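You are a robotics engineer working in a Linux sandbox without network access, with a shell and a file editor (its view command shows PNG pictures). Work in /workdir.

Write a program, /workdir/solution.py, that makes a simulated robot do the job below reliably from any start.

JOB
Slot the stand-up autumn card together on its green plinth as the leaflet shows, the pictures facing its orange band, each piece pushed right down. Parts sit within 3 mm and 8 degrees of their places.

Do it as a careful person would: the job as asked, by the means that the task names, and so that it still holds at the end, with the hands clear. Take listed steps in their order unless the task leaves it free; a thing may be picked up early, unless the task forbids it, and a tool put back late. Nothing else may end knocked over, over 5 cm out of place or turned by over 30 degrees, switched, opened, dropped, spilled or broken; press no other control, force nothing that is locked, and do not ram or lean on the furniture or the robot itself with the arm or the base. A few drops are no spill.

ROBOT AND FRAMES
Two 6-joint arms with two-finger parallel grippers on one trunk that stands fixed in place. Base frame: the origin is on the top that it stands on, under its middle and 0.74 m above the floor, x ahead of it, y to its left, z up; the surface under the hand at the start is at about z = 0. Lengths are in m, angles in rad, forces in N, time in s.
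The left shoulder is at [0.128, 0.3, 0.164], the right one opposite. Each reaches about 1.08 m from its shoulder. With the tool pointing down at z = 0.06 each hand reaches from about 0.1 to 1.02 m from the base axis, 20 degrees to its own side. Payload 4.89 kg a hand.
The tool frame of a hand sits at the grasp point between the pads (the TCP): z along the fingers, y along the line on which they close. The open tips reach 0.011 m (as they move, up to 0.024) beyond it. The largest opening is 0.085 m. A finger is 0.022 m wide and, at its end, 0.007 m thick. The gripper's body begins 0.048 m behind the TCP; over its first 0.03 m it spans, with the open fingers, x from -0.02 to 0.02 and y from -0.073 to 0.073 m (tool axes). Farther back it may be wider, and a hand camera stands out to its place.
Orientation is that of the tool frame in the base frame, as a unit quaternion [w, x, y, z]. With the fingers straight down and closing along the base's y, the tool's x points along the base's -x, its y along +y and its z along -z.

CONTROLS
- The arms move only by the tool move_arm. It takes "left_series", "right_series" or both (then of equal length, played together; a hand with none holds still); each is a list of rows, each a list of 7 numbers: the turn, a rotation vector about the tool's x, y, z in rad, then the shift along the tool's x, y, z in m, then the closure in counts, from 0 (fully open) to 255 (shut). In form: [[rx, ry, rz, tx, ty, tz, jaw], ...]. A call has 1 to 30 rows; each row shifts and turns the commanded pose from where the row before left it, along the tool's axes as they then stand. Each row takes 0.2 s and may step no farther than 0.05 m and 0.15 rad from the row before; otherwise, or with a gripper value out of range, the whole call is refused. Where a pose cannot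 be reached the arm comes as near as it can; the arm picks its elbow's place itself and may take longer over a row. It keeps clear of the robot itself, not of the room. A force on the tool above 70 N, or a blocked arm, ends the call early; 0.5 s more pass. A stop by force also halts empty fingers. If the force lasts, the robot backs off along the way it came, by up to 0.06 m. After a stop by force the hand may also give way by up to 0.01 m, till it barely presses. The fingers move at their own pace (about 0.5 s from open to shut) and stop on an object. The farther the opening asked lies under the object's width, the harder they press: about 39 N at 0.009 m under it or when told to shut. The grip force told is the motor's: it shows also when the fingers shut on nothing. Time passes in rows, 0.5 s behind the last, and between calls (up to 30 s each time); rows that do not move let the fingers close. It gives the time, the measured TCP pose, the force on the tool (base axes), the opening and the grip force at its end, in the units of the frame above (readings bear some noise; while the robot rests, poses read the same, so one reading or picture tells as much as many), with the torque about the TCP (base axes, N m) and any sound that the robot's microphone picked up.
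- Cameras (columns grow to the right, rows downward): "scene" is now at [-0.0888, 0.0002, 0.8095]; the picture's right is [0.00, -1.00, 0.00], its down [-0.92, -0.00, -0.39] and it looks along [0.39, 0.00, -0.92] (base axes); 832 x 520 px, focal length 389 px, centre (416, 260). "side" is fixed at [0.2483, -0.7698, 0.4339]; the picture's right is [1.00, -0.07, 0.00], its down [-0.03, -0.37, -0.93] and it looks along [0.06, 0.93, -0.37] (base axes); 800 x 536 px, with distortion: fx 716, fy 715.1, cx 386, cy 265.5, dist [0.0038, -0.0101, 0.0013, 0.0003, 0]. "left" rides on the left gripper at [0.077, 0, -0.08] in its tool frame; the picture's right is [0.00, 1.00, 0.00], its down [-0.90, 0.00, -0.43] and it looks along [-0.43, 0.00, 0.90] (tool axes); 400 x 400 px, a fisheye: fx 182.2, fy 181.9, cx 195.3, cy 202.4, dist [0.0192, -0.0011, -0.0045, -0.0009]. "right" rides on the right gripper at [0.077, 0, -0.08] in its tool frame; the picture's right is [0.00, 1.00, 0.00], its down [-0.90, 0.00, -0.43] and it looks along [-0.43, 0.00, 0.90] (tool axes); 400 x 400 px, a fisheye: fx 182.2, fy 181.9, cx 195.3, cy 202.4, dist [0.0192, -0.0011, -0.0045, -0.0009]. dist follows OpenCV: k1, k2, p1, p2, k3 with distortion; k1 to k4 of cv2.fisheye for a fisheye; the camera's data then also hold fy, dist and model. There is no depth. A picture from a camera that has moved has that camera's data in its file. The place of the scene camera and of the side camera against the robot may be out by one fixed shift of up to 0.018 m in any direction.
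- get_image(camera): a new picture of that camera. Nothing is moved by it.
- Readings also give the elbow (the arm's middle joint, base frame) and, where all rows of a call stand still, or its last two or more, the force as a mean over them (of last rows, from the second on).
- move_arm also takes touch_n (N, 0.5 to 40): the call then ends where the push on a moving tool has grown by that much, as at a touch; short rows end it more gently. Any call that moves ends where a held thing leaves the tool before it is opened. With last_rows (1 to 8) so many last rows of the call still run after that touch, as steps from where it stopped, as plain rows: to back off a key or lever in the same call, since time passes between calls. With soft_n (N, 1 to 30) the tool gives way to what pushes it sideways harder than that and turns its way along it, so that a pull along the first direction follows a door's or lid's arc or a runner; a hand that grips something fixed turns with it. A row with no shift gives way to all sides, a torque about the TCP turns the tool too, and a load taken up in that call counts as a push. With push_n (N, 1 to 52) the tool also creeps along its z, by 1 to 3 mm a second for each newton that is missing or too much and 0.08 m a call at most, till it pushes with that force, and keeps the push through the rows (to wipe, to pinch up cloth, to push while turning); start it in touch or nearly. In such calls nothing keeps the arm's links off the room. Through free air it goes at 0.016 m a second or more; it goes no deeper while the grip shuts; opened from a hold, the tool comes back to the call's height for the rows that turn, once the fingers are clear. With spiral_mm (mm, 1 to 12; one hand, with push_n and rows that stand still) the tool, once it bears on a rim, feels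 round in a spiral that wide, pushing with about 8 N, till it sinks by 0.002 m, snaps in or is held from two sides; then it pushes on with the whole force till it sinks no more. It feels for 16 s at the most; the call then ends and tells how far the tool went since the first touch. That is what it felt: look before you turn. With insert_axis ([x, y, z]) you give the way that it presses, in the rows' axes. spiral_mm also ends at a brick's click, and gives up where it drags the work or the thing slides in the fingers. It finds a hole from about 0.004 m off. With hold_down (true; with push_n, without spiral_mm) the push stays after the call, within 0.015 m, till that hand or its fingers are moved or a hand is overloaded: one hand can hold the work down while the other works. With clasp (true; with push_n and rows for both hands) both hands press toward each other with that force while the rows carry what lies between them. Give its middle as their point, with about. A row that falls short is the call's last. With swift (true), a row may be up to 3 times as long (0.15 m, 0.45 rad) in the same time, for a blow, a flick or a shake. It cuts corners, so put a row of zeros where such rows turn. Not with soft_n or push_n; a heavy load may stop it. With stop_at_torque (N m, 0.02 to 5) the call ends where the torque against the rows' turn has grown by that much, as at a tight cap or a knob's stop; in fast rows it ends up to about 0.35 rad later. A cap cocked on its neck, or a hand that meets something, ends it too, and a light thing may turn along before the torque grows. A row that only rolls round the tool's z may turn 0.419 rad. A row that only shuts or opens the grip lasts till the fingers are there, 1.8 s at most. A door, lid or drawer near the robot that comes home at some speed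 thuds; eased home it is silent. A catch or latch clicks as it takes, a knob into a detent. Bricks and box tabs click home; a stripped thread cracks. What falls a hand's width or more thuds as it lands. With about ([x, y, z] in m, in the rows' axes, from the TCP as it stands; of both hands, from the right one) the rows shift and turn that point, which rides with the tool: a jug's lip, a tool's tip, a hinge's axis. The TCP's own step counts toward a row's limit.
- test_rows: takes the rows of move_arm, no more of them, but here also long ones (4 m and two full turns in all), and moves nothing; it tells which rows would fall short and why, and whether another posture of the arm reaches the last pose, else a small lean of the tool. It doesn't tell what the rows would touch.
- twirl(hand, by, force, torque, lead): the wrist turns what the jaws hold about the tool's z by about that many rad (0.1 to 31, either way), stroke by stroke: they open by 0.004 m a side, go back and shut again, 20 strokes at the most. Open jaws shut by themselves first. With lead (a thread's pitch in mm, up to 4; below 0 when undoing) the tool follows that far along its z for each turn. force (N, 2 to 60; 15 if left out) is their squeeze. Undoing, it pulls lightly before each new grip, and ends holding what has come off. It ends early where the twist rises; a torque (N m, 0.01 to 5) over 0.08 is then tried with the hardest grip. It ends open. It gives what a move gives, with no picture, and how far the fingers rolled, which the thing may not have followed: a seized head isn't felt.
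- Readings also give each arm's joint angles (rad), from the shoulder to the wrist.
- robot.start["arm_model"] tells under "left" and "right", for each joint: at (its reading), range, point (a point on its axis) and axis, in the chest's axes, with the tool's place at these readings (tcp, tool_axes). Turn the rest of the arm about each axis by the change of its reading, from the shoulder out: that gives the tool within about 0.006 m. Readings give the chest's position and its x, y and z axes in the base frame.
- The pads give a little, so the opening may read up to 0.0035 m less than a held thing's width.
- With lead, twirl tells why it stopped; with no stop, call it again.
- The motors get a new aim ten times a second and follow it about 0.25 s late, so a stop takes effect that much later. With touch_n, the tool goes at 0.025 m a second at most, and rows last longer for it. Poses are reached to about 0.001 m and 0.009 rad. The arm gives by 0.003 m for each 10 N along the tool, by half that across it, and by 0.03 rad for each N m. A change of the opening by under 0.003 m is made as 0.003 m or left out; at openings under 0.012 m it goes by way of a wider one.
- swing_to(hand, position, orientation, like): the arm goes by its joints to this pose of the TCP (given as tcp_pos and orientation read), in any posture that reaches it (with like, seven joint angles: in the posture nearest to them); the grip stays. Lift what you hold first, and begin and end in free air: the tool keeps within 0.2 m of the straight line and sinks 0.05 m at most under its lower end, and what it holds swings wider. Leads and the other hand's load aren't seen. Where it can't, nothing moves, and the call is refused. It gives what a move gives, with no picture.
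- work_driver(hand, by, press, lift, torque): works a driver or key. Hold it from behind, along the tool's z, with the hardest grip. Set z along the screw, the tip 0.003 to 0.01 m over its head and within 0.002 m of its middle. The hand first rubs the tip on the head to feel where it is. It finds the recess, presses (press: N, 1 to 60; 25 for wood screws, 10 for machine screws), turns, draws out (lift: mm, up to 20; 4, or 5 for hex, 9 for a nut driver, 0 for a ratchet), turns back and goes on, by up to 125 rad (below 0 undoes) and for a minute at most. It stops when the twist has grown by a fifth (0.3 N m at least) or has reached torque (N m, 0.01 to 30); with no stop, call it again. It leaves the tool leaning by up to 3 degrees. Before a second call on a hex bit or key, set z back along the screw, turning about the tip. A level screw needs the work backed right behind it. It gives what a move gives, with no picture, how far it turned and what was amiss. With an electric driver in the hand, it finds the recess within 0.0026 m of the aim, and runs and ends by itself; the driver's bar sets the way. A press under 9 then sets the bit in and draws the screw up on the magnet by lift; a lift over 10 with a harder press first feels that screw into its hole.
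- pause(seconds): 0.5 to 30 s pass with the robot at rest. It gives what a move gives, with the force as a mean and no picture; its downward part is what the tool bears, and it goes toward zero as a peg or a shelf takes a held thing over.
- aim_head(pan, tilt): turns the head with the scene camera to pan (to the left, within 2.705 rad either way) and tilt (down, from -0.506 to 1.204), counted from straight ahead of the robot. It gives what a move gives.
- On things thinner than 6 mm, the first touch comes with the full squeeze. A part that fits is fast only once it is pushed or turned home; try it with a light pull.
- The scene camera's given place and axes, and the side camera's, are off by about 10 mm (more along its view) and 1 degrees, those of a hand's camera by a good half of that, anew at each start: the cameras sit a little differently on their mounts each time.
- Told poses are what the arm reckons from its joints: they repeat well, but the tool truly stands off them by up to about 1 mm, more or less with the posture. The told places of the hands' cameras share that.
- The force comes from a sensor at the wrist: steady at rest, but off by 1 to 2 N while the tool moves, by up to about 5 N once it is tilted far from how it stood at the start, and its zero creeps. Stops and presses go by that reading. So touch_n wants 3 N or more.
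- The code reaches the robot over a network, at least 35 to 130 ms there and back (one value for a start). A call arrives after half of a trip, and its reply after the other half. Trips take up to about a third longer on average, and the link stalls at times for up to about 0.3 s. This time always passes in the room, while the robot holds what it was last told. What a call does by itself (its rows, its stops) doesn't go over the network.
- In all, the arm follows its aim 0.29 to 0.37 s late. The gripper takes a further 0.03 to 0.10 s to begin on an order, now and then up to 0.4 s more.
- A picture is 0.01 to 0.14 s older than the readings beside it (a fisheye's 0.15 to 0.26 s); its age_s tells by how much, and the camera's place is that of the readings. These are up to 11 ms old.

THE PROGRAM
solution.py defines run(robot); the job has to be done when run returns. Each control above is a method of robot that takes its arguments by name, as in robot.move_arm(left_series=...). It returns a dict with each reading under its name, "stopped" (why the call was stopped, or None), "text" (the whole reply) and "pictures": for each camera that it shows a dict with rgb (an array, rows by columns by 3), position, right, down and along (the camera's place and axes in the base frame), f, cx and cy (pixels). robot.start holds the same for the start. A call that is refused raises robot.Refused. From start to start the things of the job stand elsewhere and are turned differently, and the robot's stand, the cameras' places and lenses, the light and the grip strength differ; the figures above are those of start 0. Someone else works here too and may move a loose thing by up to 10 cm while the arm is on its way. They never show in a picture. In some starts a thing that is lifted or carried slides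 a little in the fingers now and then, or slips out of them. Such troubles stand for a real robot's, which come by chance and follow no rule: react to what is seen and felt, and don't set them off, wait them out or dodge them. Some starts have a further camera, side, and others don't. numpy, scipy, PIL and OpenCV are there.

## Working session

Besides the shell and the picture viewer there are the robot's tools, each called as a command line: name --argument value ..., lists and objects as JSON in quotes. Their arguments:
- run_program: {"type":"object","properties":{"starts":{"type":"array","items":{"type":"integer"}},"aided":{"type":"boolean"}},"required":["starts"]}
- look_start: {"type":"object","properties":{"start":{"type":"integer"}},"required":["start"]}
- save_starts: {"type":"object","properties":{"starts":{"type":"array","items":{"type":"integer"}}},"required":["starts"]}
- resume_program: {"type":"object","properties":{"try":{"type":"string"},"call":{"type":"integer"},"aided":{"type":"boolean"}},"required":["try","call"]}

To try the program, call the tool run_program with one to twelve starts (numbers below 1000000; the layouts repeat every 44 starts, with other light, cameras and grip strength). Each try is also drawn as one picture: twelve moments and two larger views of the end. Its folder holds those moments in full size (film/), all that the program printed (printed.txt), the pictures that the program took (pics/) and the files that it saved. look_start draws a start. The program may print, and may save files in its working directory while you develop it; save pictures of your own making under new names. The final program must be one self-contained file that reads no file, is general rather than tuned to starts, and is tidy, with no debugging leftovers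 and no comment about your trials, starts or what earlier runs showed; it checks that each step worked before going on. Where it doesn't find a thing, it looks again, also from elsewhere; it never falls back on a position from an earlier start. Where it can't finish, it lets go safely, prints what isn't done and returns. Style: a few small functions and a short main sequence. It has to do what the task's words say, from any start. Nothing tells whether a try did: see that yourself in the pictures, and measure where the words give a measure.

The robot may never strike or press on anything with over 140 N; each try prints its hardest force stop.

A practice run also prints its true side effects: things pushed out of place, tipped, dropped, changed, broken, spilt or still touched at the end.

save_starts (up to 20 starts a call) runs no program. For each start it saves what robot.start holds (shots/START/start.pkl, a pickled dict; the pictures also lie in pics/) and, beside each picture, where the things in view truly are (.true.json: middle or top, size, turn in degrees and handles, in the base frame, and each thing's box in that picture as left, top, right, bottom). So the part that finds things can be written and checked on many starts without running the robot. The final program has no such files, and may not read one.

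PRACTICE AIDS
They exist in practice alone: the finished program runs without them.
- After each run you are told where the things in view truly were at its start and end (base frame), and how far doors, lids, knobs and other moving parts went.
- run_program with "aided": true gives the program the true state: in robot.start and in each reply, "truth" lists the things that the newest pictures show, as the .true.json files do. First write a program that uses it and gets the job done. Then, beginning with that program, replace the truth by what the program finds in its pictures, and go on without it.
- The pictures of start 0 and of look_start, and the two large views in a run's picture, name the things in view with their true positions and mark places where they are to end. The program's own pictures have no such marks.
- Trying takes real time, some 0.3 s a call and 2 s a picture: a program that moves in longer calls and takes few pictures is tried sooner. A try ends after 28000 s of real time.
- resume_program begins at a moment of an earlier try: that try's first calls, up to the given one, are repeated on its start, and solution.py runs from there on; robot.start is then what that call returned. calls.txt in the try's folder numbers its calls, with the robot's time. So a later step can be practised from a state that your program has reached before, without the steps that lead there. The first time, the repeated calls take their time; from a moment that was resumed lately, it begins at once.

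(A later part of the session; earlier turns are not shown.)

```bash
cd /workdir/work; cat src/d_arm.py
```

```text
# ---------------------------------------------------------------- moving

WIDE, AJAR, SHUT = 0.085, 0.024, 0.0
PATIENCE = 6000


class Arm:
    """One arm with its last readings, its camera's mount, the piece it holds and its pose on that piece."""

    def __init__(self, robot, side):
        self.robot, self.side, self.reading = robot, side, robot.start
        self.opening, self.piece, self.hold = WIDE, None, None
        self.mount, self.calibrated, self.caution = np.eye(4), False, 0.0

    def read(self, key):
        return np.array(self.reading[f"{self.side}_{key}"])

    @property
    def pose(self):
        return frame(self.read("tcp_pos"), Rotation.from_quat(self.read("orientation")[[1, 2, 3, 0]]).as_rotvec())

    @property
    def load(self):
        return carry_balls(np.linalg.inv(self.hold), self.piece.balls) if self.piece else NOTHING

    def stance(self, pose):
        return Stance(self.side, pose, self.opening, self.load)

    def rows(self, poses):
        jaw = int(round(255 * (1 - self.opening / WIDE)))
        return [[*map(float, np.concatenate(step)), jaw] for step in map(between, [self.pose] + poses, poses)]

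    def play(self, poses, **how):
        """Runs through the poses. Returns why the arm stopped early, or None."""
        rows = self.rows(poses)
        for first in range(0, len(rows), 30):
            self.reading = self.robot.move_arm(**{f"{self.side}_series": rows[first:first + 30]}, **how)
            if self.reading["stopped"]:
                return self.reading["stopped"]
        return None

    def check_reach(self, pose):
        """An arm that falls short of a pose keeps more room from then on."""
        if distance(self.pose, pose) > 0.008:
            self.caution += 0.003
            raise Trouble(f"the {self.side} arm fell short")

    def follow(self, *legs):
        """Runs through each list of poses and halts after it."""
        for poses in legs:
            if len(poses) > 1 or distance(self.pose, poses[0]) > 0.0005:
                if stopped := self.play(poses):
                    raise Trouble(f"the {self.side} arm {stopped}")
                self.check_reach(poses[-1])

    def go(self, pose, stride=0.04):
        self.follow(line_to(self.pose, pose, stride))

    def feel(self, pose, force=4, stride=0.002):
        """Goes toward the pose till it touches something. Returns whether it did."""
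        touched = self.play(line_to(self.pose, pose, stride), touch_n=force) is not None
        if not touched:
            self.check_reach(pose)
        return touched

    def grip(self, opening):
        self.opening = opening
        self.play([self.pose] * 2)


class Bench:
    """The robot and what it knows of the kit."""

    def __init__(self, robot):
        self.arms = {side: Arm(robot, side) for side in MIRROR}
        self.boards = make_boards()
        self.table = Board("table", (0, 0), 0, [])
        self.table.pose = np.eye(4)
        self.pieces = [Piece(*step) for step in STEPS]

    @property
    def overdue(self):
        return max(arm.reading["clock"] for arm in self.arms.values()) > PATIENCE

    @property
    def plinth(self):
        return self.boards[0]

    @property
    def holders(self):
        return self.boards[1:]

    @property
    def missing(self):
        held = [arm.piece for arm in self.arms.values()]
        return [piece for piece in self.pieces if piece.board is None and piece not in held]

    @property
    def far_side(self):
        """The leaflet stands no nearer than this."""
        return max([0.37] + [board.pose[0] @ [*corner, 1] for board in self.boards if board.pose is not None
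                             for corner in board.corners]) + 0.01

    def other(self, arm):
        return next(other for other in self.arms.values() if other is not arm)

    def ground(self, points):
        """The height of the table or the board under each point."""
        heights = np.zeros(points.shape[:-1])
        for board in self.boards:
            x, y, _ = np.moveaxis(np.abs(apply(np.linalg.inv(board.pose), points)), -1, 0)
            heights[(x < board.size[0] / 2) & (y < board.size[1] / 2)] = board.top
        return heights

    def clearance(self, balls):
        """How far the balls keep from the table and the boards."""
        rooms = [balls[:, 2]] + [norm(np.maximum(np.abs(apply(np.linalg.inv(board.pose), balls[:, :3]))
                                                 - [*board.size / 2, board.top], 0)) for board in self.boards]
        return np.min(rooms - balls[:, 3])

    def standing(self, but=None):
        """Balls round the standing pieces. The far half of a holder counts as full until it has been searched."""
        balls = [carry_balls(piece.pose, piece.balls) for piece in self.pieces if piece.board and piece is not but]
        for holder in self.holders:
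            if holder.pose is not None and not holder.searched:
                tops = apply(holder.pose, [(t * length, y, 0.115) for _, y, length in holder.slots
                                           for t in np.linspace(-0.4, 0.4, 12)])
                balls += [(*top, 0.005) for top in tops if top[0] > holder.pose[0, 3]]
        return np.vstack([NOTHING] + balls)


class Stance:
    """An arm with its tool at a pose: joint angles, balls round it all, and those that the robot keeps off itself."""

    def __init__(self, side, pose, opening=AJAR, load=NOTHING, floor=0.016):
        self.side, self.floor, self.q, self.balls = side, floor, joints_for(side, pose), NOTHING
        if self.q is not None:
            links = posture(side, self.q)[1]
            self.balls = np.vstack([links, carry_balls(pose, np.vstack([hand_balls(opening), load]))])
            self.guarded = np.vstack([links[FOREARM_END:], carry_balls(pose, hand_balls(WIDE)[:-2])])

    def leeway(self, bench, things):
        """Spare room to the joints' ends, the robot, the things, the boards and the leaflet behind them."""
        if self.q is None:
            return -1.0
        x, _, z, radius = self.balls[FOREARM_END:].T
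        behind = np.maximum((bench.far_side - x) * 0.89 + z * 0.45, np.minimum(z - 0.28, 0.63 - x))
        body = min(0.3 * np.minimum(self.q - JOINT_LOW, JOINT_HIGH - self.q).min(), gap(self.balls, MAST) - 0.01,
                   3 * (gap(self.guarded, self.balls[:ROOT]) - 0.029),
                   gap(self.balls[FOREARM_END:], self.balls[:ROOT]) - 0.015)
        return min(body - bench.arms[self.side].caution, gap(self.balls, things) - 0.004,
                   (z - radius).min() - self.floor, (behind - radius).min())


def resting_pose(side, bearing):
    at = np.array([SHOULDER[0] + 0.33 * np.cos(bearing), SHOULDER[1] + 0.33 * np.sin(bearing), 0.38])
    return pointing_down(at * MIRROR[side], bearing * MIRROR[side][1] + np.pi / 2)


BEARINGS = (0.2, -0.3, 0.6, -0.9, -1.5, -2.1)
RESTING = {side: [Stance(side, resting_pose(side, bearing), WIDE) for bearing in BEARINGS] for side in MIRROR}


def sweep_room(arm, stances, things):
    """Spare room of the shoulder, which swings low over the table, on its way to these stances."""
    pans = [joints_for(arm.side, arm.pose)[0]] + [stance.q[0] for stance in stances if stance.q is not None]
    balls = [(*(SHOULDER + [-reach * np.sin(pan), reach * np.cos(pan), -low]) * MIRROR[arm.side], radius)
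             for pan in np.arange(min(pans), max(pans) + 0.04, 0.08) for reach in (0.12, 0.158)
             for low, radius in ((0, 0.06), (0.03, 0.047))]
    return gap(np.array(balls), things) - 0.004


def best_rest(bench, arm, stances, things):
    """Where the other arm is out of the way of these stances: the spare room and its pose."""
    other, balls = bench.other(arm), np.vstack([stance.balls for stance in stances])
    rests = sorted(zip(RESTING[other.side], BEARINGS),
                   key=lambda rest: distance(other.pose, resting_pose(other.side, rest[1])) > 0.02)
    best = (-np.inf, None)
    for stance, bearing in rests:
        room = min(gap(balls, stance.balls) - 0.05, sweep_room(other, [stance], things), 0.005)
        if room > best[0]:
            best = (room, resting_pose(other.side, bearing))
        if room == 0.005:
            break
    return best


def room_for(bench, arm, stances, things):
    """The least spare room at these stances, up to 5 mm."""
    room = min(stance.leeway(bench, things) for stance in stances)
    if room < -0.03:
        return room
    return min(room, sweep_room(arm, stances, things), best_rest(bench, arm, stances, things)[0])


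def is_free(bench, arm, pose):
    return room_for(bench, arm, [arm.stance(pose)], bench.standing()) > 0.002


def swing(side, a, b):
    """Poses from a to b with all joints turning evenly."""
    qa, qb = joints_for(side, a), joints_for(side, b)
    for count in itertools.count(max(1, int(np.abs(qb - qa).max() / 0.14))):
        poses = [posture(side, q)[0] for q in np.linspace(qa, qb, count + 1)]
        if all(len(line_to(p, q, 0.045)) == 1 for p, q in zip(poses, poses[1:])):
            return poses[1:]


def routes(arm, goal):
    """Ways to the goal as lists of legs: up, across and down, at growing heights and by way of a resting pose."""
    for via, height in itertools.product((None, BEARINGS[0]), (0, 0.2, 0.26, 0.32, 0.38)):
        a, b = (moved(p, max(0, height - p[2, 3]) * Z) for p in (arm.pose, goal))
        if all(joints_for(arm.side, p) is not None for p in (a, b)):
            stops = [a, b] if via is None else [a, resting_pose(arm.side, via), b]
            across = [p for pair in zip(stops, stops[1:]) for p in swing(arm.side, *pair)]
            yield line_to(arm.pose, a), across, line_to(b, goal)


def clear_way(bench, arm, goal, room_left):
    """The legs of the lowest clear way to the goal; room_left(stances) tells how much room the other arm leaves."""
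    things = bench.standing()

    def room(legs, margins):
        stances = [(arm.stance(pose), margin) for leg, margin in zip(legs, margins) for pose in leg]
        passed = [stance for stance, _ in stances]
        return min(room_left(passed), sweep_room(arm, passed, things),
                   *(min(stance.leeway(bench, things), gap(stance.balls[FOREARM_END:], things) - margin)
                     for stance, margin in stances))

    needed = min(room([[arm.pose, goal]], [0]), 0.002) - 0.002
    best, most = None, -np.inf
    for legs in routes(arm, goal):
        spare = room(legs, (0, 0.015, 0))
        if spare > most:
            best, most = legs, spare
        if spare >= needed:
            break
    if most < max(needed - 0.012, -0.1):
        raise Trouble(f"there is no clear way for the {arm.side} arm")
    return best


def go_round(bench, arm, goal):
    """Takes the arm to the goal while the other one stays where it is."""
    other = bench.other(arm)
    rival = other.stance(other.pose).balls
    arm.follow(*clear_way(bench, arm, goal, lambda stances: min(gap(s.balls, rival) for s in stances) - 0.05))


def travel(bench, arm, goal, *then):
    """Takes the arm to the goal, once the other one rests clear of the way and of the poses that follow."""
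    other, things, later = bench.other(arm), bench.standing(), [arm.stance(pose) for pose in then]
    legs = clear_way(bench, arm, goal, lambda stances: best_rest(bench, arm, stances + later, things)[0])
    rest = best_rest(bench, arm, [arm.stance(pose) for leg in legs for pose in leg] + later, things)[1]
    if distance(other.pose, rest) > 0.02:
        go_round(bench, other, rest)
    arm.follow(*legs)


def view_pose(at, yaw):
    """The pose of a hand that points down and has its camera at this point."""
    return pointing_down(at, yaw) @ frame(-LENS[:3, 3])
```

```bash
cd /workdir/work; cat src/h_fit.py src/i_run.py
```

```text
# ---------------------------------------------------------------- handling the pieces

def holds(arm):
    return arm.read("gripper_force") > 3 and 0.001 < arm.read("grip_width") - arm.opening < SQUEEZE + 0.005


def check_hold(arm):
    if not holds(arm):
        raise Trouble(f"the {arm.piece.name} is not in the {arm.side} hand")


def flattened(grip):
    """The tool's pose on a piece once the fingers have pressed it flat between them."""
    z = unit(grip[:3, 2] * [1, 0, 1])
    return axes_frame(grip[:3, 3] * [1, 0, 1], np.cross(np.sign(grip[1, 1]) * Y, z), z)


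def rise(arm, by):
    arm.go(moved(arm.pose, by * Z), 0.02)


def take(bench, arm, piece, grip):
    """Takes a standing piece by its top and lifts it."""
    arm.opening = AJAR
    poses = [moved(piece.pose @ frame(y * Y) @ grip, z * Z) for z in (0.07, 0.1, 0.14) for y in (-0.05, 0.05, 0)]
    view = visit(bench, arm, next((pose for pose in poses if is_free(bench, arm, pose)), poses[-1]))
    board_in(bench, view, piece.board)
    note("  shows", piece.name, match([Sight(bench, view, piece)], piece, piece.pose[None])[0])
    if match([Sight(bench, view, piece)], piece, piece.pose[None])[0] < 4:
        look_again(bench, piece)
    pose = piece.pose
    travel(bench, arm, pose @ frame((depth_of(piece) + 0.012) * Z) @ grip, pose @ grip)
    piece.leave()
    if arm.feel(pose @ grip, stride=0.004):
        raise Trouble(f"the fingers met something on their way to the {piece.name}")
    arm.grip(SHUT)
    if not holds(arm):
        raise Trouble(f"the fingers missed the {piece.name}")
    arm.piece, arm.hold = piece, flattened(np.linalg.inv(pose) @ arm.pose)
    rise(arm, 0.04)
    check_hold(arm)


def hover(bench, arm, board, place, entry):
    """Brings the held piece over its place, and looks where the board now is."""
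    for _ in range(3):
        before = board.pose
        goal = before @ place @ arm.hold
        view = visit(bench, arm, moved(goal, (entry + 0.03 - place[2, 3]) * Z), goal)
        check_hold(arm)
        if distance(before, board_in(bench, view, board)) < 0.008:
            break
    return view


def set_over(arm, goal, height):
    for _ in range(2):
        arm.go(moved(goal @ arm.hold, height * Z), 0.01)


def lower(arm, goal, height=-0.006, force=6):
    """Lowers the held piece toward this height over the goal till it touches. Returns the height reached."""
    arm.feel(moved(goal @ arm.hold, height * Z), force)
    check_hold(arm)
    note("  lower", arm.piece.name, (arm.pose[2, 3] - (goal @ arm.hold)[2, 3]) * 1e3)
    return arm.pose[2, 3] - (goal @ arm.hold)[2, 3]


def rub(arm, goal, height, axis=1):
    """Rubs the held piece to and fro on what stopped it at this height, so that it finds its slot."""
    pressed = moved(goal @ arm.hold, (height - 0.0025) * Z)
    arm.play([moved(pressed, goal[:3, axis] * 0.002 * np.sin(turn)) for turn in np.linspace(0, 2 * np.pi, 17)])


def sag(arm, spot, height):
    """How far the held piece has slid down in the fingers, felt by setting its foot on a spot of known height."""
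    set_over(arm, spot, height + 0.012)
    slid = lower(arm, spot, height - 0.006, 4) - height
    rise(arm, 0.02)
    return slid


def slot_in(bench, arm, board, place):
    """Pushes the held piece right down into a slot or groove. Returns whether it went in."""
    lead = board.top - place[2, 3]
    for shift in (0, 0, 0.002, -0.002):
        hover(bench, arm, board, place, board.top)
        goal = board.pose @ place @ frame(shift * X)
        set_over(arm, goal, lead + 0.012)
        first = last = lower(arm, goal)
        if first > 0.0015:
            rub(arm, goal, first)
            last = lower(arm, goal, force=10)
        if abs(last) < 0.0015 or first - last > lead - 0.0015:
            return True
        rise(arm, lead + 0.012)
        arm.hold = moved(arm.hold, sag(arm, goal @ frame(0.006 * Y), lead) * Z)
    return False


def work_down(arm, goal, height, enough):
    """Lowers the held piece toward a height over the goal, rubbing where it sticks. Returns whether it got there."""
    reached = lower(arm, goal, height, 8)
    for axis in (0, 1, 0, 1):
        if reached > enough:
            rub(arm, goal, reached, axis)
            reached = lower(arm, goal, height, 12)
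    return reached <= enough


def cross_lap(bench, arm, piece):
    """Slides the held piece down into the slots of those that it crosses. Returns whether it went home."""
    plinth, backdrop = bench.plinth, next(piece for piece in bench.pieces if piece.name == "backdrop")
    lead, meet = piece.entry - piece.goal[2, 3], piece.entry
    if piece.name == "tree":
        meet = 0.064
        hover(bench, arm, plinth, piece.goal, piece.entry)
        if abs(sag(arm, plinth.pose @ moved(piece.goal, 0.01 * Y - piece.goal[0, 3] / 8 * X), lead)) > 0.002:
            return False
    view = hover(bench, arm, plinth, piece.goal, piece.entry)
    lean = locate(bench, backdrop, [(view, plinth.pose)], 0)[1]
    note("  lean", np.degrees(lean))
    goal, aim = plinth.pose @ piece.goal, plinth.pose @ moved(piece.goal, -lean * (meet - 0.009) * Y)
    caught = meet - piece.goal[2, 3] - 0.008
    set_over(arm, aim, lead + 0.012)
    if work_down(arm, aim, caught, caught + 0.002):
        arm.feel(moved(goal @ arm.hold, (caught - 0.002) * Z), 10, 0.001)
        if work_down(arm, goal, -0.006, 0.009):
            return True
    arm.go(moved(goal @ arm.hold, (lead + 0.02) * Z), 0.004)
    return False


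def fit_in(bench, arm, piece):
    """Puts the held piece into its place on the plinth. Returns whether it went in."""
    if grip_room(bench, arm, arm.hold, [bench.plinth.pose @ piece.goal], bench.standing()) < TIGHT - 0.003:
        return False
    return slot_in(bench, arm, bench.plinth, piece.goal) if piece.goal[2, 3] == SEAT else cross_lap(bench, arm, piece)


def release(arm, board, place):
    piece = arm.piece
    arm.piece, piece.board, piece.place = None, board, place
    arm.grip(AJAR)
    rise(arm, depth_of(piece) + 0.015)


def stow(bench, arm):
    """Stands the held piece in a groove, if one is free, and looks where it is, so that it can be taken anew."""
    piece, spot = arm.piece, free_groove(bench, arm, arm.piece, arm.hold)
    if spot and slot_in(bench, arm, *spot):
        release(arm, *spot)
        look_again(bench, piece)


def wedge(bench, arm, width):
    """Rocks the hand toward the pinched piece's long end. That end bears on the ground, so the piece seats deeper."""
    piece, start, tip, things = arm.piece, arm.pose, tip_reach(width) * Z, bench.standing()
    axis = -Y * np.sign(apply(np.linalg.inv(arm.hold), piece.centre)[0])

    def rocked(angle, turn):
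        return start @ frame(tip - (0.001 + 0.014 * np.sin(angle)) * Z, turn * axis) @ frame(-tip)

    for angle in (0.45, 0.3):
        end = rocked(angle, angle)
        if min(hand_room(bench, end, width, things), arm_room(bench, arm, end, width, things)) > -0.001:
            poses = np.array([rocked(angle, turn) @ np.linalg.inv(arm.hold) for turn in np.linspace(0, angle, 30)])
            afloat = poses[:, 2, 3] - settled(bench, piece, poses)[:, 2, 3]
            arm.follow([rocked(turn, turn) for turn in np.linspace(0, angle, 12)[1:]])
            arm.hold = np.linalg.inv(poses[max(0, np.sum(afloat > 0) - 1)]) @ end
            break


def pinch(bench, arm, piece, width, grip):
    """Takes a lying piece by its edges, closing in small steps with the fingertips on the ground, and lifts it."""
    arm.opening, tool = width + SPARE, piece.pose @ grip
    travel(bench, arm, tool @ frame(-0.04 * Z), tool)
    piece.leave()
    arm.feel(tool @ frame(0.008 * Z), 4, 0.003)
    note("  pinch depth", between(tool, arm.pose)[1] * 1e3)
    if between(tool, arm.pose)[1][2] < -0.003:
        raise Trouble(f"the fingers met something on their way to the {piece.name}")
    for opening in np.linspace(width + SPARE, width - SQUEEZE, 7)[1:]:
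        stretch = tip_reach(max(opening, width)) - tip_reach(max(arm.opening, width))
        arm.opening = opening
        arm.play([arm.pose @ frame(-0.8 * stretch * Z)] * 2)
    depth = between(tool, arm.pose)[1][2]
    note("  pinch", width * 1e3, arm.read("grip_width") * 1e3, arm.read("gripper_force"), depth * 1e3, arm.read("contact_force"))
    arm.piece, arm.hold = piece, grip @ frame(depth * Z)
    check_hold(arm)
    if depth < 0.003:
        wedge(bench, arm, width)
    note("  wedged", np.degrees(norm(between(grip, arm.hold)[0])))
    arm.go(moved(arm.pose, -0.05 * tool[:3, 2]), 0.01)
    check_hold(arm)


def hand_over(bench, giver):
    """Passes a pinched piece to the other hand, which takes it by its top."""
    piece, taker = giver.piece, bench.other(giver)
    pose, grip = meeting(bench, giver)
    taker.opening, before = AJAR, pose @ grip @ frame(-0.05 * Z)
    travel(bench, giver, pose @ giver.hold)
    go_round(bench, taker, before)
    for hold in (moved(grip, shift * X) for shift in (0, 0.002, -0.002)):
        check_hold(giver)
        if not taker.feel(pose @ hold, stride=0.004):
            taker.grip(SHUT)
        note("  passed", taker.read("grip_width") * 1e3, taker.read("contact_force"), giver.read("contact_force"), between(pose @ hold, taker.pose)[1] * 1e3)
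        if holds(taker):
            break
        taker.grip(AJAR)
        taker.go(before, 0.02)
    else:
        raise Trouble(f"the {taker.side} hand missed the {piece.name}")
    giver.piece, taker.piece, taker.hold = None, piece, hold
    giver.grip(giver.opening + SQUEEZE + SPARE)
    giver.go(giver.pose @ frame(-0.07 * Z), 0.02)
    go_round(bench, giver, resting_pose(giver.side, BEARINGS[0]))
    stow(bench, taker)


def drag(bench, arm, pose, shift, force):
    """Comes down with shut fingers on what is under this pose, and slides it along."""
    arm.opening = SHUT
    travel(bench, arm, moved(pose, 0.05 * Z), pose, moved(pose, shift))
    if arm.feel(moved(pose, -0.02 * Z), stride=0.003):
        arm.play(line_to(arm.pose, moved(arm.pose, shift), 0.002), push_n=force)
    rise(arm, 0.06)
    arm.grip(AJAR)


def slide_plinth(bench):
    """Draws the plinth away from the robot if the hands have no room to work at it. Returns whether it did."""
    plinth, best = bench.plinth, (tightest_step(bench, 0 * X), None)
    if best[0] > TIGHT:
        return False
    for length, way in itertools.product((0.04, 0.08, 0.12), unit(np.array([X, X + Y / 2, X - Y / 2]))):
        shift, there = length * way, moved(plinth.pose, length * way)
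        if best[0] < 0.8 * ROOMY and there[0, 3] < 0.39 and not any(
                overlap(plinth, there, holder, holder.pose, 0.01) for holder in bench.holders):
            spots = plinth.pose[:3, 3] + plinth.top * Z + np.outer((0.055, 0.03, 0), way)
            presses = [best_press(bench, [spot, spot + shift], bench.standing()) for spot in spots]
            room, arm, pose = max(presses, key=FIRST)
            best = max(best, (min(room, tightest_step(bench, shift)), arm, pose, shift), key=FIRST)
    note("SLIDE", best[0] * 1e3, best[-1] is not None and best[-1] * 1e3)
    if best[1] is not None:
        drag(bench, *best[1:], 12)
        plinth.pose = moved(plinth.pose, best[-1])
    return best[1] is not None


def set_right(bench, piece):
    """Brings a piece that no grip can carry to its place into a better position, and looks for it anew if need be."""
    room, arm, grip = best_grip(bench, piece, [piece.pose])
    if room > TIGHT and free_groove(bench, arm, piece, grip):
        take(bench, arm, piece, grip)
        stow(bench, arm)
        return
    arms = givers(bench, piece)
    room, arm, width, grip = best_pinch(bench, arms, piece, piece.pose)
    note("PINCH", piece.name, room * 1e3, arm and arm.side)
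    if room > -0.001:
        pinch(bench, arm, piece, width, grip)
    elif piece.board is bench.table:
        arm, pose, shift = best_drag(bench, arms, piece)
        note("DRAG", piece.name, arm.side, shift * 1e3)
        drag(bench, arm, pose, shift, 6)
        piece.place = moved(piece.place, shift)
        piece.leave()
        find_fallen(bench, piece)
    else:
        raise Trouble(f"no hand can bring the {piece.name} to its place")


def advance(bench, piece):
    """Takes the next step that brings the piece toward its place on the plinth."""
    arm = next((arm for arm in bench.arms.values() if arm.piece), None)
    if arm is None:
        pair_up(bench)
        room, arm, grip = best_grip(bench, piece, [piece.pose, bench.plinth.pose @ piece.goal])
        note("PLAN", piece.name, arm.side, room * 1e3, np.arcsin(grip[0, 2]))
        if room > TIGHT:
            take(bench, arm, piece, grip)
        else:
            set_right(bench, piece)
    elif arm.opening != SHUT:
        hand_over(bench, arm)
    elif arm.piece is piece and fit_in(bench, arm, piece):
        release(arm, bench.plinth, piece.goal)
    else:
        stow(bench, arm)


# ---------------------------------------------------------------- the job

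def lift_clear(bench):
    """Notes a piece that has left its hand, and lifts the hands clear of the kit."""
    for arm in bench.arms.values():
        arm.reading = arm.robot.pause(seconds=0.5)
        if arm.piece and not holds(arm):
            arm.piece.lost, arm.piece.slipped = arm.pose @ np.linalg.inv(arm.hold), True
            arm.piece = None
        if not arm.piece:
            arm.grip(max(arm.opening, AJAR))
        for height in (0.3, 0.24, 0.18):
            pose = moved(arm.pose, (height - arm.pose[2, 3]) * Z)
            if height > arm.pose[2, 3] and arm.stance(pose).leeway(bench, NOTHING) > 0:
                arm.go(pose)


def take_stock(bench):
    """Finds the boards and every piece, and checks those that are on the plinth."""
    lift_clear(bench)
    find_boards(bench)
    for arm in bench.arms.values():
        calibrate(bench, arm, bench.plinth)
    if any(piece.lost is None for piece in bench.missing):
        search_holders(bench)
    for arm, holder in itertools.product(bench.arms.values(), bench.holders):
        calibrate(bench, arm, holder)
    check_card(bench)
    for piece in bench.missing:
        find_fallen(bench, piece)


def assemble(bench):
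    """Fits the remaining pieces in the leaflet's order."""
    for _ in range(4):
        if not slide_plinth(bench):
            break
        take_stock(bench)
    for piece in bench.pieces:
        for _ in range(12):
            if not piece.fitted:
                advance(bench, piece)
        if not piece.fitted:
            raise Trouble(f"the {piece.name} did not go into its place")


def unfold(bench):
    """Draws both hands back from the leaflet and brings them to rest."""
    for arm in bench.arms.values():
        rise(arm, 0.38 - arm.pose[2, 3])
        arm.go(moved(arm.pose, min(0, 0.45 - arm.pose[0, 3]) * X))
    for arm in bench.arms.values():
        go_round(bench, arm, resting_pose(arm.side, BEARINGS[0]))


def withdraw(bench):
    """Sets down what a hand still holds, and brings both hands to rest."""
    for arm in bench.arms.values():
        if arm.piece:
            arm.feel(moved(arm.pose, -arm.pose[2, 3] * Z), stride=0.004)
            arm.piece = None
            arm.grip(arm.opening + AJAR)
    lift_clear(bench)
    for arm in sorted(bench.arms.values(), key=lambda arm: -overreach(arm, [arm.pose])):
        if arm.pose[2, 3] < 0.35:
            travel(bench, arm, resting_pose(arm.side, BEARINGS[0]))


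def attempt(robot, step, bench):
    """Runs a step. Returns whether it worked."""
    try:
        step(bench)
    except (Trouble, robot.Refused) as trouble:
        print(trouble)
        note("TROUBLE", G["n"], trouble)
        return False
    return True


def run(robot):
    bench = Bench(robot)
    attempt(robot, unfold, bench)
    while not bench.overdue:
        if attempt(robot, take_stock, bench):
            if all(piece.fitted for piece in bench.pieces):
                break
            attempt(robot, assemble, bench)
    attempt(robot, withdraw, bench)
    left = [piece.name for piece in bench.pieces if not piece.fitted]
    print(f"Not fitted: {', '.join(left)}." if left else "The card stands on its plinth.")
```

```bash
cd /workdir/work; cat src/e_see.py src/f_find.py
```

```text
# ---------------------------------------------------------------- seeing

class View:
    """A picture from a hand's camera, with the pose that the tool had."""

    def __init__(self, arm, picture):
        self.arm, self.lens, self.tool = arm, picture, frame(arm.read("tcp_pos"))
        self.tool[:3, :3] = np.stack([picture[key] for key in ("right", "down", "along")], 1) @ LENS[:3, :3].T
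        self.hand = carry_balls(self.tool, np.vstack([hand_balls(arm.opening), arm.load]))
        self.hand = self.hand[np.linalg.norm(self.hand[:, :3] - self.pose[:3, 3], axis=1) > 0.05]
        self.shade = np.log(picture["rgb"].astype(np.float32) + 25)
        self.slopes = [cv2.Sobel(self.shade, -1, *order, scale=1 / 8) for order in ((1, 0), (0, 1))]

    @property
    def pose(self):
        return self.tool @ LENS @ self.arm.mount

    def pixels(self, points):
        pose, lens = self.pose, self.lens
        local = (points - pose[:3, 3]) @ pose[:3, :3]
        aside = norm(local[..., :2]) + 1e-12
        angle = np.arctan2(aside, local[..., 2])
        scale = angle / aside * np.polyval([*lens["dist"][::-1], 1], angle ** 2)
        return local[..., :2] * scale[..., None] * [lens["f"], lens["fy"]] + [lens["cx"], lens["cy"]]

    def sample(self, pixels, image=None):
        pixels = pixels.astype(np.float32)
        return cv2.remap(self.shade if image is None else image, pixels, None, cv2.INTER_CUBIC,
                         borderMode=cv2.BORDER_REPLICATE)

    def depths(self, things):
        """For each pixel, how far off the nearest ball of the hand and the things is; 0 outside the lens's circle."""
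        height, width = self.shade.shape[:2]
        depths = cv2.circle(np.zeros((height, width), np.float32), (width // 2, height // 2), int(0.48 * height), 9, -1)
        balls = np.vstack([self.hand, things])
        away, pixels = norm(balls[:, :3] - self.pose[:3, 3]), self.pixels(balls[:, :3])
        for k in np.argsort(-away):
            radius = (balls[k, 3] + 0.002) / away[k] * self.lens["f"]
            cv2.circle(depths, np.round(pixels[k]).astype(int), round(radius), float(away[k]), -1)
        return depths

    def sees(self, points, depths):
        """Which of these rows of points are in the picture with nothing before them."""
        nearest = cv2.remap(depths, self.pixels(points).astype(np.float32), None, cv2.INTER_NEAREST)
        return norm(points - self.pose[:3, 3]) < nearest - 0.002


class Sight:
    """A view of the bench as it stands, but for one piece. Poses that are matched in it count from its base."""

    def __init__(self, bench, view, but=None, base=np.eye(4)):
        self.view, self.base, self.ground, self.depths = view, base, bench.ground, view.depths(bench.standing(but))

    def shows(self, points, margin=0):
        return self.view.sees(points, self.depths) & (points[..., 2] > self.ground(points) + margin)


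def look(arm):
    arm.reading = arm.robot.pause(seconds=0.5)
    return View(arm, arm.robot.get_image(camera=arm.side)["pictures"][arm.side])


EDGE, FALL, DARK, LIGHT = range(4)


def board_marks(board, eye):
    """Rows of point, direction and kind along a board's slots and rims, for a camera at eye in its frame."""
    marks = []
    for x, y, length in board.slots:
        marks += [(x + t * (length / 2 - 0.004), y, board.top, *X, DARK)
                  for t in np.linspace(-1, 1, int(length / 0.006) + 1)]
        marks += [(x + end * length / 2, y, board.top, *-end * Y, FALL) for end in (-1, 1)] * 2
    for out, along in ((X, Y), (Y, -X), (-X, -Y), (-Y, X)):
        reach, half = np.abs([out[:2], along[:2]]) @ board.size / 2
        marks += [(*(out * reach + along * t + board.top * Z), *along, FALL if eye @ out > reach + 0.03 else EDGE)
                  for t in np.arange(0.005 - half, half, 0.007)]
    return np.array(marks)


def mark_pixels(view, pose, marks):
    """Where the marks fall in the picture, and the direction across each."""
    pixels = view.pixels(apply(pose, marks[:, :3]))
    along = unit(view.pixels(apply(pose, marks[:, :3] + 0.001 * marks[:, 3:6])) - pixels)
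    return pixels, np.stack([-along[:, 1], along[:, 0]], 1)


def trace(view, pose, marks, reach):
    """Searches across each mark, reach pixels far. Returns the pixels found, the directions and their contrast."""
    pixels, across = mark_pixels(view, pose, marks)
    steps = np.arange(-reach - 5, reach + 5.1, 0.25)
    slope = gaussian_filter1d(view.sample(pixels[:, None] + steps[:, None] * across[:, None]), 2, axis=1, order=1) * 4
    rise, index = slope.mean(2), np.arange(len(steps))
    half = 0.0017 * view.lens["f"] / np.linalg.norm(apply(pose, marks[:, :3]) - view.pose[:3, 3], axis=1)
    half = np.round(4 * np.clip(half, 1, 4)).astype(int)[:, None]
    before, after = (np.take_along_axis(rise, np.clip(index + side * half, 0, len(steps) - 1), 1) for side in (-1, 1))
    band = (after - before) / 2 - 0.2 * np.abs(after + before)
    scores = np.choose(marks[:, 6:].astype(int), [np.linalg.norm(slope, axis=2) / np.sqrt(3), -rise, band, -band])
    best = np.where(np.abs(steps) <= reach, scores, -1).argmax(1)
    low, top, high = (scores[np.arange(len(marks)), best + k] for k in (-1, 0, 1))
    offset = steps[best] + 0.25 * np.clip((high - low) / np.maximum(2 * (2 * top - low - high), 1e-6), -0.5, 0.5)
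    return pixels + offset[:, None] * across, across, np.where(top >= np.maximum(low, high), top, 0)


def fit(sights, pose_of, start, spread, reaches):
    """Adjusts values, expected within a spread, till the marks of each (view, marks) lie on what the view shows.

    pose_of(values, view) places the marks. Returns the values and the share of marks that were met in each view."""
    values, spread = np.array(start, float), np.array(spread)
    for reach in reaches:
        found = [trace(view, pose_of(values, view), marks, reach) for view, marks in sights]

        def misses(values):
            return [np.where(contrast > 0.025, np.sum(
                (view.pixels(apply(pose_of(values, view), marks[:, :3])) - pixels) * across, 1), 9)
                for (view, marks), (pixels, across, contrast) in zip(sights, found)]

        values = least_squares(lambda v: np.concatenate([*misses(v), 0.3 * (v - start) / spread]), values,
                               loss="cauchy", f_scale=reach / 5, x_scale=spread, max_nfev=12).x
    return values, [np.mean(np.abs(miss) < 0.6) for miss in misses(values)]


def on_table(values, view=None):
    return frame((values[0], values[1], 0), values[2] * Z)


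def table_values(pose):
    return pose[0, 3], pose[1, 3], np.arctan2(pose[1, 0], pose[0, 0])


def board_sight(view, board, pose, things):
    marks = board_marks(board, apply(np.linalg.inv(pose), view.pose[:3, 3]))
    return view, marks[view.sees(apply(pose, marks[None, :, :3]), view.depths(things))[0]]


def fit_board(view, board, pose, things, reaches=(4, 2, 1.5)):
    """The board's pose near a guess, and the share of its marks that the picture bears out."""
    sight = board_sight(view, board, pose, things)
    if len(sight[1]) < 30:
        return pose, 0.0
    values, (share,) = fit([sight], on_table, table_values(pose), (0.02, 0.02, 0.2), reaches)
    return on_table(values), share


def fit_mount(views, board, pose, things, reaches):
    """Like fit_board, with the camera's error on its mount unknown too. Returns pose, error and shares."""
    def seeming(values, view):
        return view.pose @ np.linalg.inv(view.pose @ frame(values[3:6], values[6:])) @ on_table(values)

    sights = [board_sight(view, board, pose, things) for view in views]
    if min(len(marks) for _, marks in sights) < 30:
        return pose, np.eye(4), [0.0]
    spread = [0.03, 0.03, 0.3] + [0.006] * 3 + [0.012] * 3
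    values, shares = fit(sights, seeming, [*table_values(pose), *np.zeros(6)], spread, reaches)
    return on_table(values), frame(values[3:6], values[6:]), shares


CELL, CELLS = 0.002, 340


def from_above(view, height, cell=CELL):
    """The picture laid out on a level plane under the camera, and which of its cells are in view."""
    side = (np.arange(CELLS) - CELLS // 2) * cell
    points = np.dstack([*np.meshgrid(side + view.pose[0, 3], side + view.pose[1, 3]), np.full((CELLS, CELLS), height)])
    return view.sample(view.pixels(points)), view.sees(points, view.depths(NOTHING))


def likeness(board, maps, flip):
    """For each cell, how well the board matches if it lies there along the rows."""
    def part(name, x, y, width, height):
        mean = cv2.blur(maps[name], (max(1, round(width / CELL)), max(1, round(height / CELL))))
        return np.roll(mean, (-round(flip * y / CELL), -round(flip * x / CELL)), (0, 1))

    width, depth = board.size
    slots = [part("line", x, y, length, 0) for x, y, length in board.slots]
    rims = [part("row", 0, side * depth / 2, width, 0) + part("column", side * width / 2, 0, 0, depth)
            for side in (-1, 1)]
    colour = part("green" if board.name == "plinth" else "wood", 0, 0, width, depth)
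    return (np.mean(slots, 0) + np.sum(rims, 0) / 4 + colour) / 3


def spot_boards(view, boards):
    """Where in the picture each board matches best: a list of (likeness, pose)."""
    flat, valid = from_above(view, 0.015)
    red, green, blue = cv2.split(flat)
    layers = np.dstack([valid * ((green > red) & (green > blue + 0.12)),
                        valid * ((red > green + 0.12) & (green > blue + 0.05)), valid]).astype(np.float32)
    best = [(0.0, None)] * len(boards)
    for yaw in np.radians(np.arange(0, 180, 2)):
        turn = cv2.getRotationMatrix2D((CELLS // 2, CELLS // 2), np.degrees(yaw), 1)
        shade = cv2.warpAffine(flat, turn, (CELLS, CELLS), borderMode=cv2.BORDER_REPLICATE)
        green, wood, valid = cv2.split(cv2.warpAffine(layers, turn, (CELLS, CELLS)))
        maps = {"green": green, "wood": wood}
        for name, axis, along in (("row", 0, (7, 1)), ("column", 1, (1, 7))):
            smooth = cv2.blur(shade, along)
            step = functools.reduce(np.maximum, cv2.split(np.abs(np.roll(smooth, 1, axis) - np.roll(smooth, -1, axis))))
            maps[name] = cv2.dilate(np.minimum(step / 0.3, 1) * valid, np.ones(along)[:3, :3])
        grey = cv2.blur(shade[..., 1], (5, 1))
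        dip = np.minimum(np.roll(grey, 2, 0), np.roll(grey, -2, 0)) - grey
        maps["line"] = cv2.dilate(np.clip(dip / 0.25, 0, 1) * valid, np.ones((3, 1)))
        for k, board in enumerate(boards):
            for flip in (1, -1) if board.name == "plinth" else (1,):
                _, score, _, cell = cv2.minMaxLoc(likeness(board, maps, flip))
                if score > best[k][0]:
                    pose = on_table((*view.pose[:2, 3], yaw)) @ frame((*(np.array(cell) - CELLS // 2) * CELL, 0))
                    best[k] = (score, pose @ frame(turn=(flip < 0) * np.pi * Z))
    return best


def rim_match(sight, rim, poses):
    """For each pose of a piece, how much of its silhouette and white cut edge shows."""
    view, poses, outward = sight.view, sight.base @ poses, np.cross(Y, rim[:, 3:])
    turn, eye = np.swapaxes(poses[:, :3, :3], 1, 2), apply(np.linalg.inv(poses), view.pose[None, :3, 3])
    points, level = apply(poses, rim[:, :3]), np.abs(poses[:, 2:3, 1])
    pixels = view.pixels(points)
    along, thick = (view.pixels(points + way @ turn) - pixels for way in (0.003 * rim[:, 3:], THICK / 2 * Y[None]))
    length = np.minimum(norm(along), 1.5) * sight.shows(points, THICK * (1 - 2 * level))
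    along, cut_seen = unit(along), dot(eye - rim[:, :3], outward) > 0
    across = along[..., ::-1] * [-1, 1]
    silhouette = pixels + thick * np.sign(eye[..., 1:2]) * np.where(cut_seen, -1, 1)[..., None]
    slopes = np.stack([view.sample(silhouette, slope) for slope in view.slopes], -1)
    steep, slanted = (norm(dot(slopes, way[..., None, :])) for way in (across, along))
    aside = across * (np.abs(dot(thick, across))[..., None] + 1.4)
    left, middle, right = (view.sample(pixels + side * aside)[..., 2] for side in (-1, 0, 1))
    lit = cut_seen & ((outward @ turn)[..., 2] > 0.3) & (level < 0.5)
    contrast = np.where(lit, middle - np.maximum(left, right), steep - 0.7 * slanted)
    return dot(length, np.tanh(np.maximum(contrast, 0) / 0.1) - 0.3)


def face_match(sight, piece, poses):
    """For each pose of the piece, how well the colour of its face agrees."""
    view, poses = sight.view, sight.base @ poses
    points = apply(poses, few(piece.face, 60))
    seen, eye = sight.shows(points, -0.001), view.pose[:3, 3] - points.mean(1)
    tints, weights = -np.diff(view.sample(view.pixels(points))), seen / (seen.sum(1)[:, None] + 1e-9)
    tint = np.sum(tints * weights[..., None], 1)
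    spread = np.sqrt(dot(norm(tints - tint[:, None]) ** 2, weights))
    slant = dot(unit(eye), poses[:, :3, 1])
    due = np.where(slant[:, None] < 0, *piece.tints)
    wrong = np.hypot(norm(tint - due[:, :2]), 0.15 * np.log((spread + 0.04) / (due[:, 2] + 0.04)))
    area = seen.mean(1) * len(piece.face) * np.maximum(np.abs(slant) - 0.15, 0)
    return np.sqrt(area) * GRID * view.lens["f"] / norm(eye) * (0.6 - np.minimum(wrong * 3, 1.2))


def match(sights, piece, poses):
    """How well the piece matches at each of these poses."""
    return np.mean([rim_match(sight, piece.rim, poses) + face_match(sight, piece, poses) for sight in sights], 0)


# ---------------------------------------------------------------- finding the kit

SLANTS = (-0.54, -0.21, 0.21, 0.54)
SURVEY = (("right", -0.2), ("right", 0.0), ("left", 0.25), ("left", 0.55), ("left", 0.75), ("right", -0.45))


def visit(bench, arm, pose, *then):
    if bench.overdue:
        raise Trouble("the job has taken too long")
    travel(bench, arm, pose, *then)
    return look(arm)


def first_free(bench, arm, poses):
    return next((pose for pose in poses if is_free(bench, arm, pose)), None)


def overlap(a, pose_a, b, pose_b, margin=-0.03):
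    """Whether two boards at these poses, each larger by the margin, would share ground."""
    boxes = [(tuple(pose[:2, 3]), tuple(board.size + margin), np.degrees(table_values(pose)[2]))
             for board, pose in ((a, pose_a), (b, pose_b))]
    return cv2.rotatedRectangleIntersection(*boxes)[0] != cv2.INTERSECT_NONE


def sightings(bench, view):
    """Where the view shows each board, as (merit, board, pose). A holder stays turned the way it was."""
    for board, (score, pose) in zip(bench.boards, spot_boards(view, bench.boards)):
        if view.arm.calibrated:
            stayed, share = fit_board(view, board, board.pose, bench.standing())
            yield share - 0.5, board, stayed
            pose, share = refit(view, board, pose, NOTHING)
        else:
            pose, _, (share,) = fit_mount([view], board, pose, NOTHING, (4, 2, 1.5))
        if board.name != "plinth" and board.pose is not None and board.pose[:3, 0] @ pose[:3, 0] < 0:
            pose = pose @ frame(turn=np.pi * Z)
        yield score * share, board, pose


def find_boards(bench):
    """Looks over the table from above till the plinth and both holders are found."""
    seen = []
    for count, (side, y) in enumerate(SURVEY, 1):
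        arm = bench.arms[side]
        pose = first_free(bench, arm, [view_pose([x, y, z], 0) for x in (0.25, 0.32) for z in (0.34, 0.39)])
        if pose is not None:
            seen += sightings(bench, visit(bench, arm, pose))
        found, least = {}, 0.3 if count < len(SURVEY) else 0.2
        for merit, board, pose in sorted(seen, key=FIRST, reverse=True):
            taken = board in found or any(overlap(board, pose, *other) for other in found.items())
            if merit > least and not taken:
                found[board] = pose
        for board, pose in found.items():
            board.pose = pose
        if count >= 3 and len(found) == len(bench.boards):
            return
    raise Trouble("the plinth and its two holders were not all found")


def calibrate(bench, arm, board):
    """Finds how the camera sits on the hand, from views of a board with the hand turned, if it is in reach."""
    poses = [view_pose(board.pose[:3, 3] + 0.23 * Z, yaw) for yaw in np.arange(12) * np.pi / 6]
    poses = [pose for pose in poses if not arm.calibrated and is_free(bench, arm, pose)]
    if len(poses) < 4:
        return
    poses.sort(key=lambda pose: joints_for(arm.side, pose)[5])
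    shifts = np.array([[0, 0, 0], [0, 0.07, 0], [0.05, 0, -0.03], [0, -0.07, 0], [0, 0, 0]])
    poses = [first_free(bench, arm, [poses[round(k)] @ frame(shift * way) for way in (1, [1, -1, 1], 0)])
             for k, shift in zip(np.linspace(0, len(poses) - 1, 5), shifts)]
    views = [visit(bench, arm, pose, *poses) for pose in poses]
    pose, error, shares = fit_mount(views, board, board.pose, bench.standing(), (16, 10, 6, 3, 1.5, 1.5))
    note("  calibrated", arm.side, board.name, np.array(shares) * 100)
    if min(shares) < (0.7 if board is bench.plinth else 0.6):
        raise Trouble(f"the {arm.side} camera's views of the {board.name} do not agree")
    board.pose, arm.mount, arm.calibrated = pose, arm.mount @ error, True


def views_round(bench, centre, slants=SLANTS, heights=(0.24, 0.28), spin=0):
    """Views of a point on the table from before and behind it, each from the lowest height that is free.

    What counts as before moves on round the point by spin from view to view."""
    views, (x, y, yaw) = [], table_values(centre)
    arms = sorted((arm for arm in bench.arms.values() if arm.calibrated), key=lambda arm: y * MIRROR[arm.side][1])
    for count, slant in enumerate(slants):
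        front = on_table((x, y, yaw + count * spin))
        poses = [front @ view_pose([0, slant * z, z], k * np.pi / 4) for z in heights for k in (0, 4, 1, 3, 5, 7, 2, 6)]
        for arm in arms:
            pose = first_free(bench, arm, poses)
            if pose is not None:
                views.append(visit(bench, arm, pose))
                break
    if not views:
        raise Trouble("no hand can look at that spot")
    return views


def refit(view, board, pose, things):
    """Like fit_board, also from guesses along the board's slots."""
    best = fit_board(view, board, pose, things)
    for shift in (0, 0.015, -0.015, 0.03, -0.03):
        if best[1] < 0.8:
            trial = fit_board(view, board, pose @ frame(shift * X), things, (12, 6, 3, 1.5))
            best = trial if trial[1] > best[1] else best
    return best


def board_in(bench, view, board):
    """Updates the board's pose from the view and returns it."""
    if board is not bench.table:
        pose, share = refit(view, board, board.pose, bench.standing())
        shifted = board is bench.plinth and distance(pose, board.pose) > 0.005
        if share < (0.88 if shifted else 0.55 if board.searched else 0.4):
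            raise Trouble(f"the {board.name} is not where it was")
        board.pose = pose
    return board.pose


def board_views(bench, board, centre, *how):
    """Views round a spot on a board, each with the pose that it shows the board at."""
    return [(view, board_in(bench, view, board)) for view in views_round(bench, centre, *how)]


def groove_places(board, piece, turn, step=0.002, margin=0.0):
    """The places, a step apart, at which the piece can stand in the board's slots, turned this way."""
    foot = piece.outline[piece.outline[:, 1] < 0.009, 0] * np.cos(turn)
    low, high = foot.min() - margin, foot.max() + margin
    return np.array([frame((x + shift, y, board.top - SLOT_DEPTH), turn * Z) for x, y, length in board.slots
                     for shift in np.arange(-length / 2 - low, length / 2 - high + 0.001, step)]).reshape(-1, 4, 4)


def locate(bench, piece, views, reach=0.006):
    """How far from its place the views (view, pose of its board) show the piece: shift along its foot, and lean."""
    steps = list(itertools.product(np.arange(-reach, reach + 1e-4, 0.0005), np.linspace(-0.07, 0.07, 15)))
    places = np.array([piece.place @ frame(x * X, lean * X) for x, lean in steps])
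    rim = piece.rim[piece.rim[:, 2] > piece.height - 0.001] if piece.name == "banner" else piece.rim
    scores = np.mean([rim_match(Sight(bench, view, piece, base), rim, places) for view, base in views], 0)
    return np.average(steps, 0, np.exp(2 * (scores - scores.max())))


def sort_out(bench, views):
    """Gives each missing piece the best free place in the grooves, from the views of each holder."""
    lost, finds = bench.missing, []
    for holder in views:
        sights, facings = [Sight(bench, view, None, base) for view, base in views[holder]], []
        for turn in (holder.facing,) if holder.searched else (0, np.pi):
            places = {piece: groove_places(holder, piece, turn) for piece in lost}
            scores = {piece: match(sights, piece, places[piece]) for piece in lost if len(places[piece])}
            facings.append((sum(score.max() for score in scores.values()), turn, places, scores))
        _, holder.facing, places, scores = max(facings, key=FIRST)
        finds += [(score, piece, holder, place) for piece in scores
                  for score, place in zip(scores[piece], places[piece]) if score > 5]
    for holder in views:
        holder.searched = True
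    for _, piece, holder, place in sorted(finds, key=FIRST, reverse=True):
        if piece.board is None and gap(carry_balls(holder.pose @ place, piece.balls), bench.standing()) > 0:
            piece.board, piece.place = holder, place
    for piece in lost:
        if piece.board:
            piece.place = piece.place @ frame(locate(bench, piece, views[piece.board])[0] * X)


def search_holders(bench):
    """Finds the missing pieces that stand in the holders."""
    sort_out(bench, {holder: board_views(bench, holder, holder.pose) for holder in bench.holders})
    for piece in bench.missing:
        piece.lost = bench.plinth.pose


def seating(bench, piece, views, place):
    """How well the views of a board show the piece right down at this place, and how well standing on top of it."""
    sights = [Sight(bench, view, piece, base) for view, base in views]
    return [match(sights, piece, np.array([place @ frame((0, y, up), lean * X) for y in (-0.001, 0, 0.001)
                                           for lean in np.linspace(-0.07, 0.07, 9)])).max() for up in (0, SLOT_DEPTH)]


def check_card(bench):
    """Counts a piece as lost unless it is seen standing right down at its place."""
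    pieces = [piece for piece in bench.pieces if piece.fitted]
    if pieces:
        views = board_views(bench, bench.plinth, bench.plinth.pose, (-0.6, -0.3, 0.1, 0.45), (0.26, 0.3))
        for piece in pieces:
            down, on_top = seating(bench, piece, views, piece.goal)
            note("  check", piece.name, down, on_top)
            if down < max(4, 0.6 * on_top):
                piece.leave()


def look_again(bench, piece):
    """Finds from several views just where a piece stands. It counts as lost if they do not show it."""
    views = board_views(bench, piece.board, piece.pose)
    piece.place = piece.place @ frame(locate(bench, piece, views, 0.012)[0] * X)
    note("  again", piece.name, *seating(bench, piece, views, piece.place))
    if seating(bench, piece, views, piece.place)[0] < 4:
        piece.leave()
        raise Trouble(f"the {piece.name} is not where it was")


def slid_back(bench, piece):
    """Looks whether a piece has dropped into a slot right under the hand that it left. Returns whether it has."""
    for board in bench.boards:
        places = [piece.goal] if board is bench.plinth else [place for turn in (0, np.pi)
                                                             for place in groove_places(board, piece, turn, 0.001)]
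        places = [place for place in places
                  if distance(on_table(table_values(piece.lost)), on_table(table_values(board.pose @ place))) < 0.015]
        if places:
            views = board_views(bench, board, piece.lost)
            sights = [Sight(bench, view, piece, base) for view, base in views]
            place = places[match(sights, piece, np.array(places)).argmax()]
            down, on_top = seating(bench, piece, views, place)
            note("  back", piece.name, board.name, down, on_top, len(piece.rim))
            if down > max(0.15 * len(piece.rim), 1.5 * on_top):
                piece.board, piece.place = board, place
    return piece.board is not None
```

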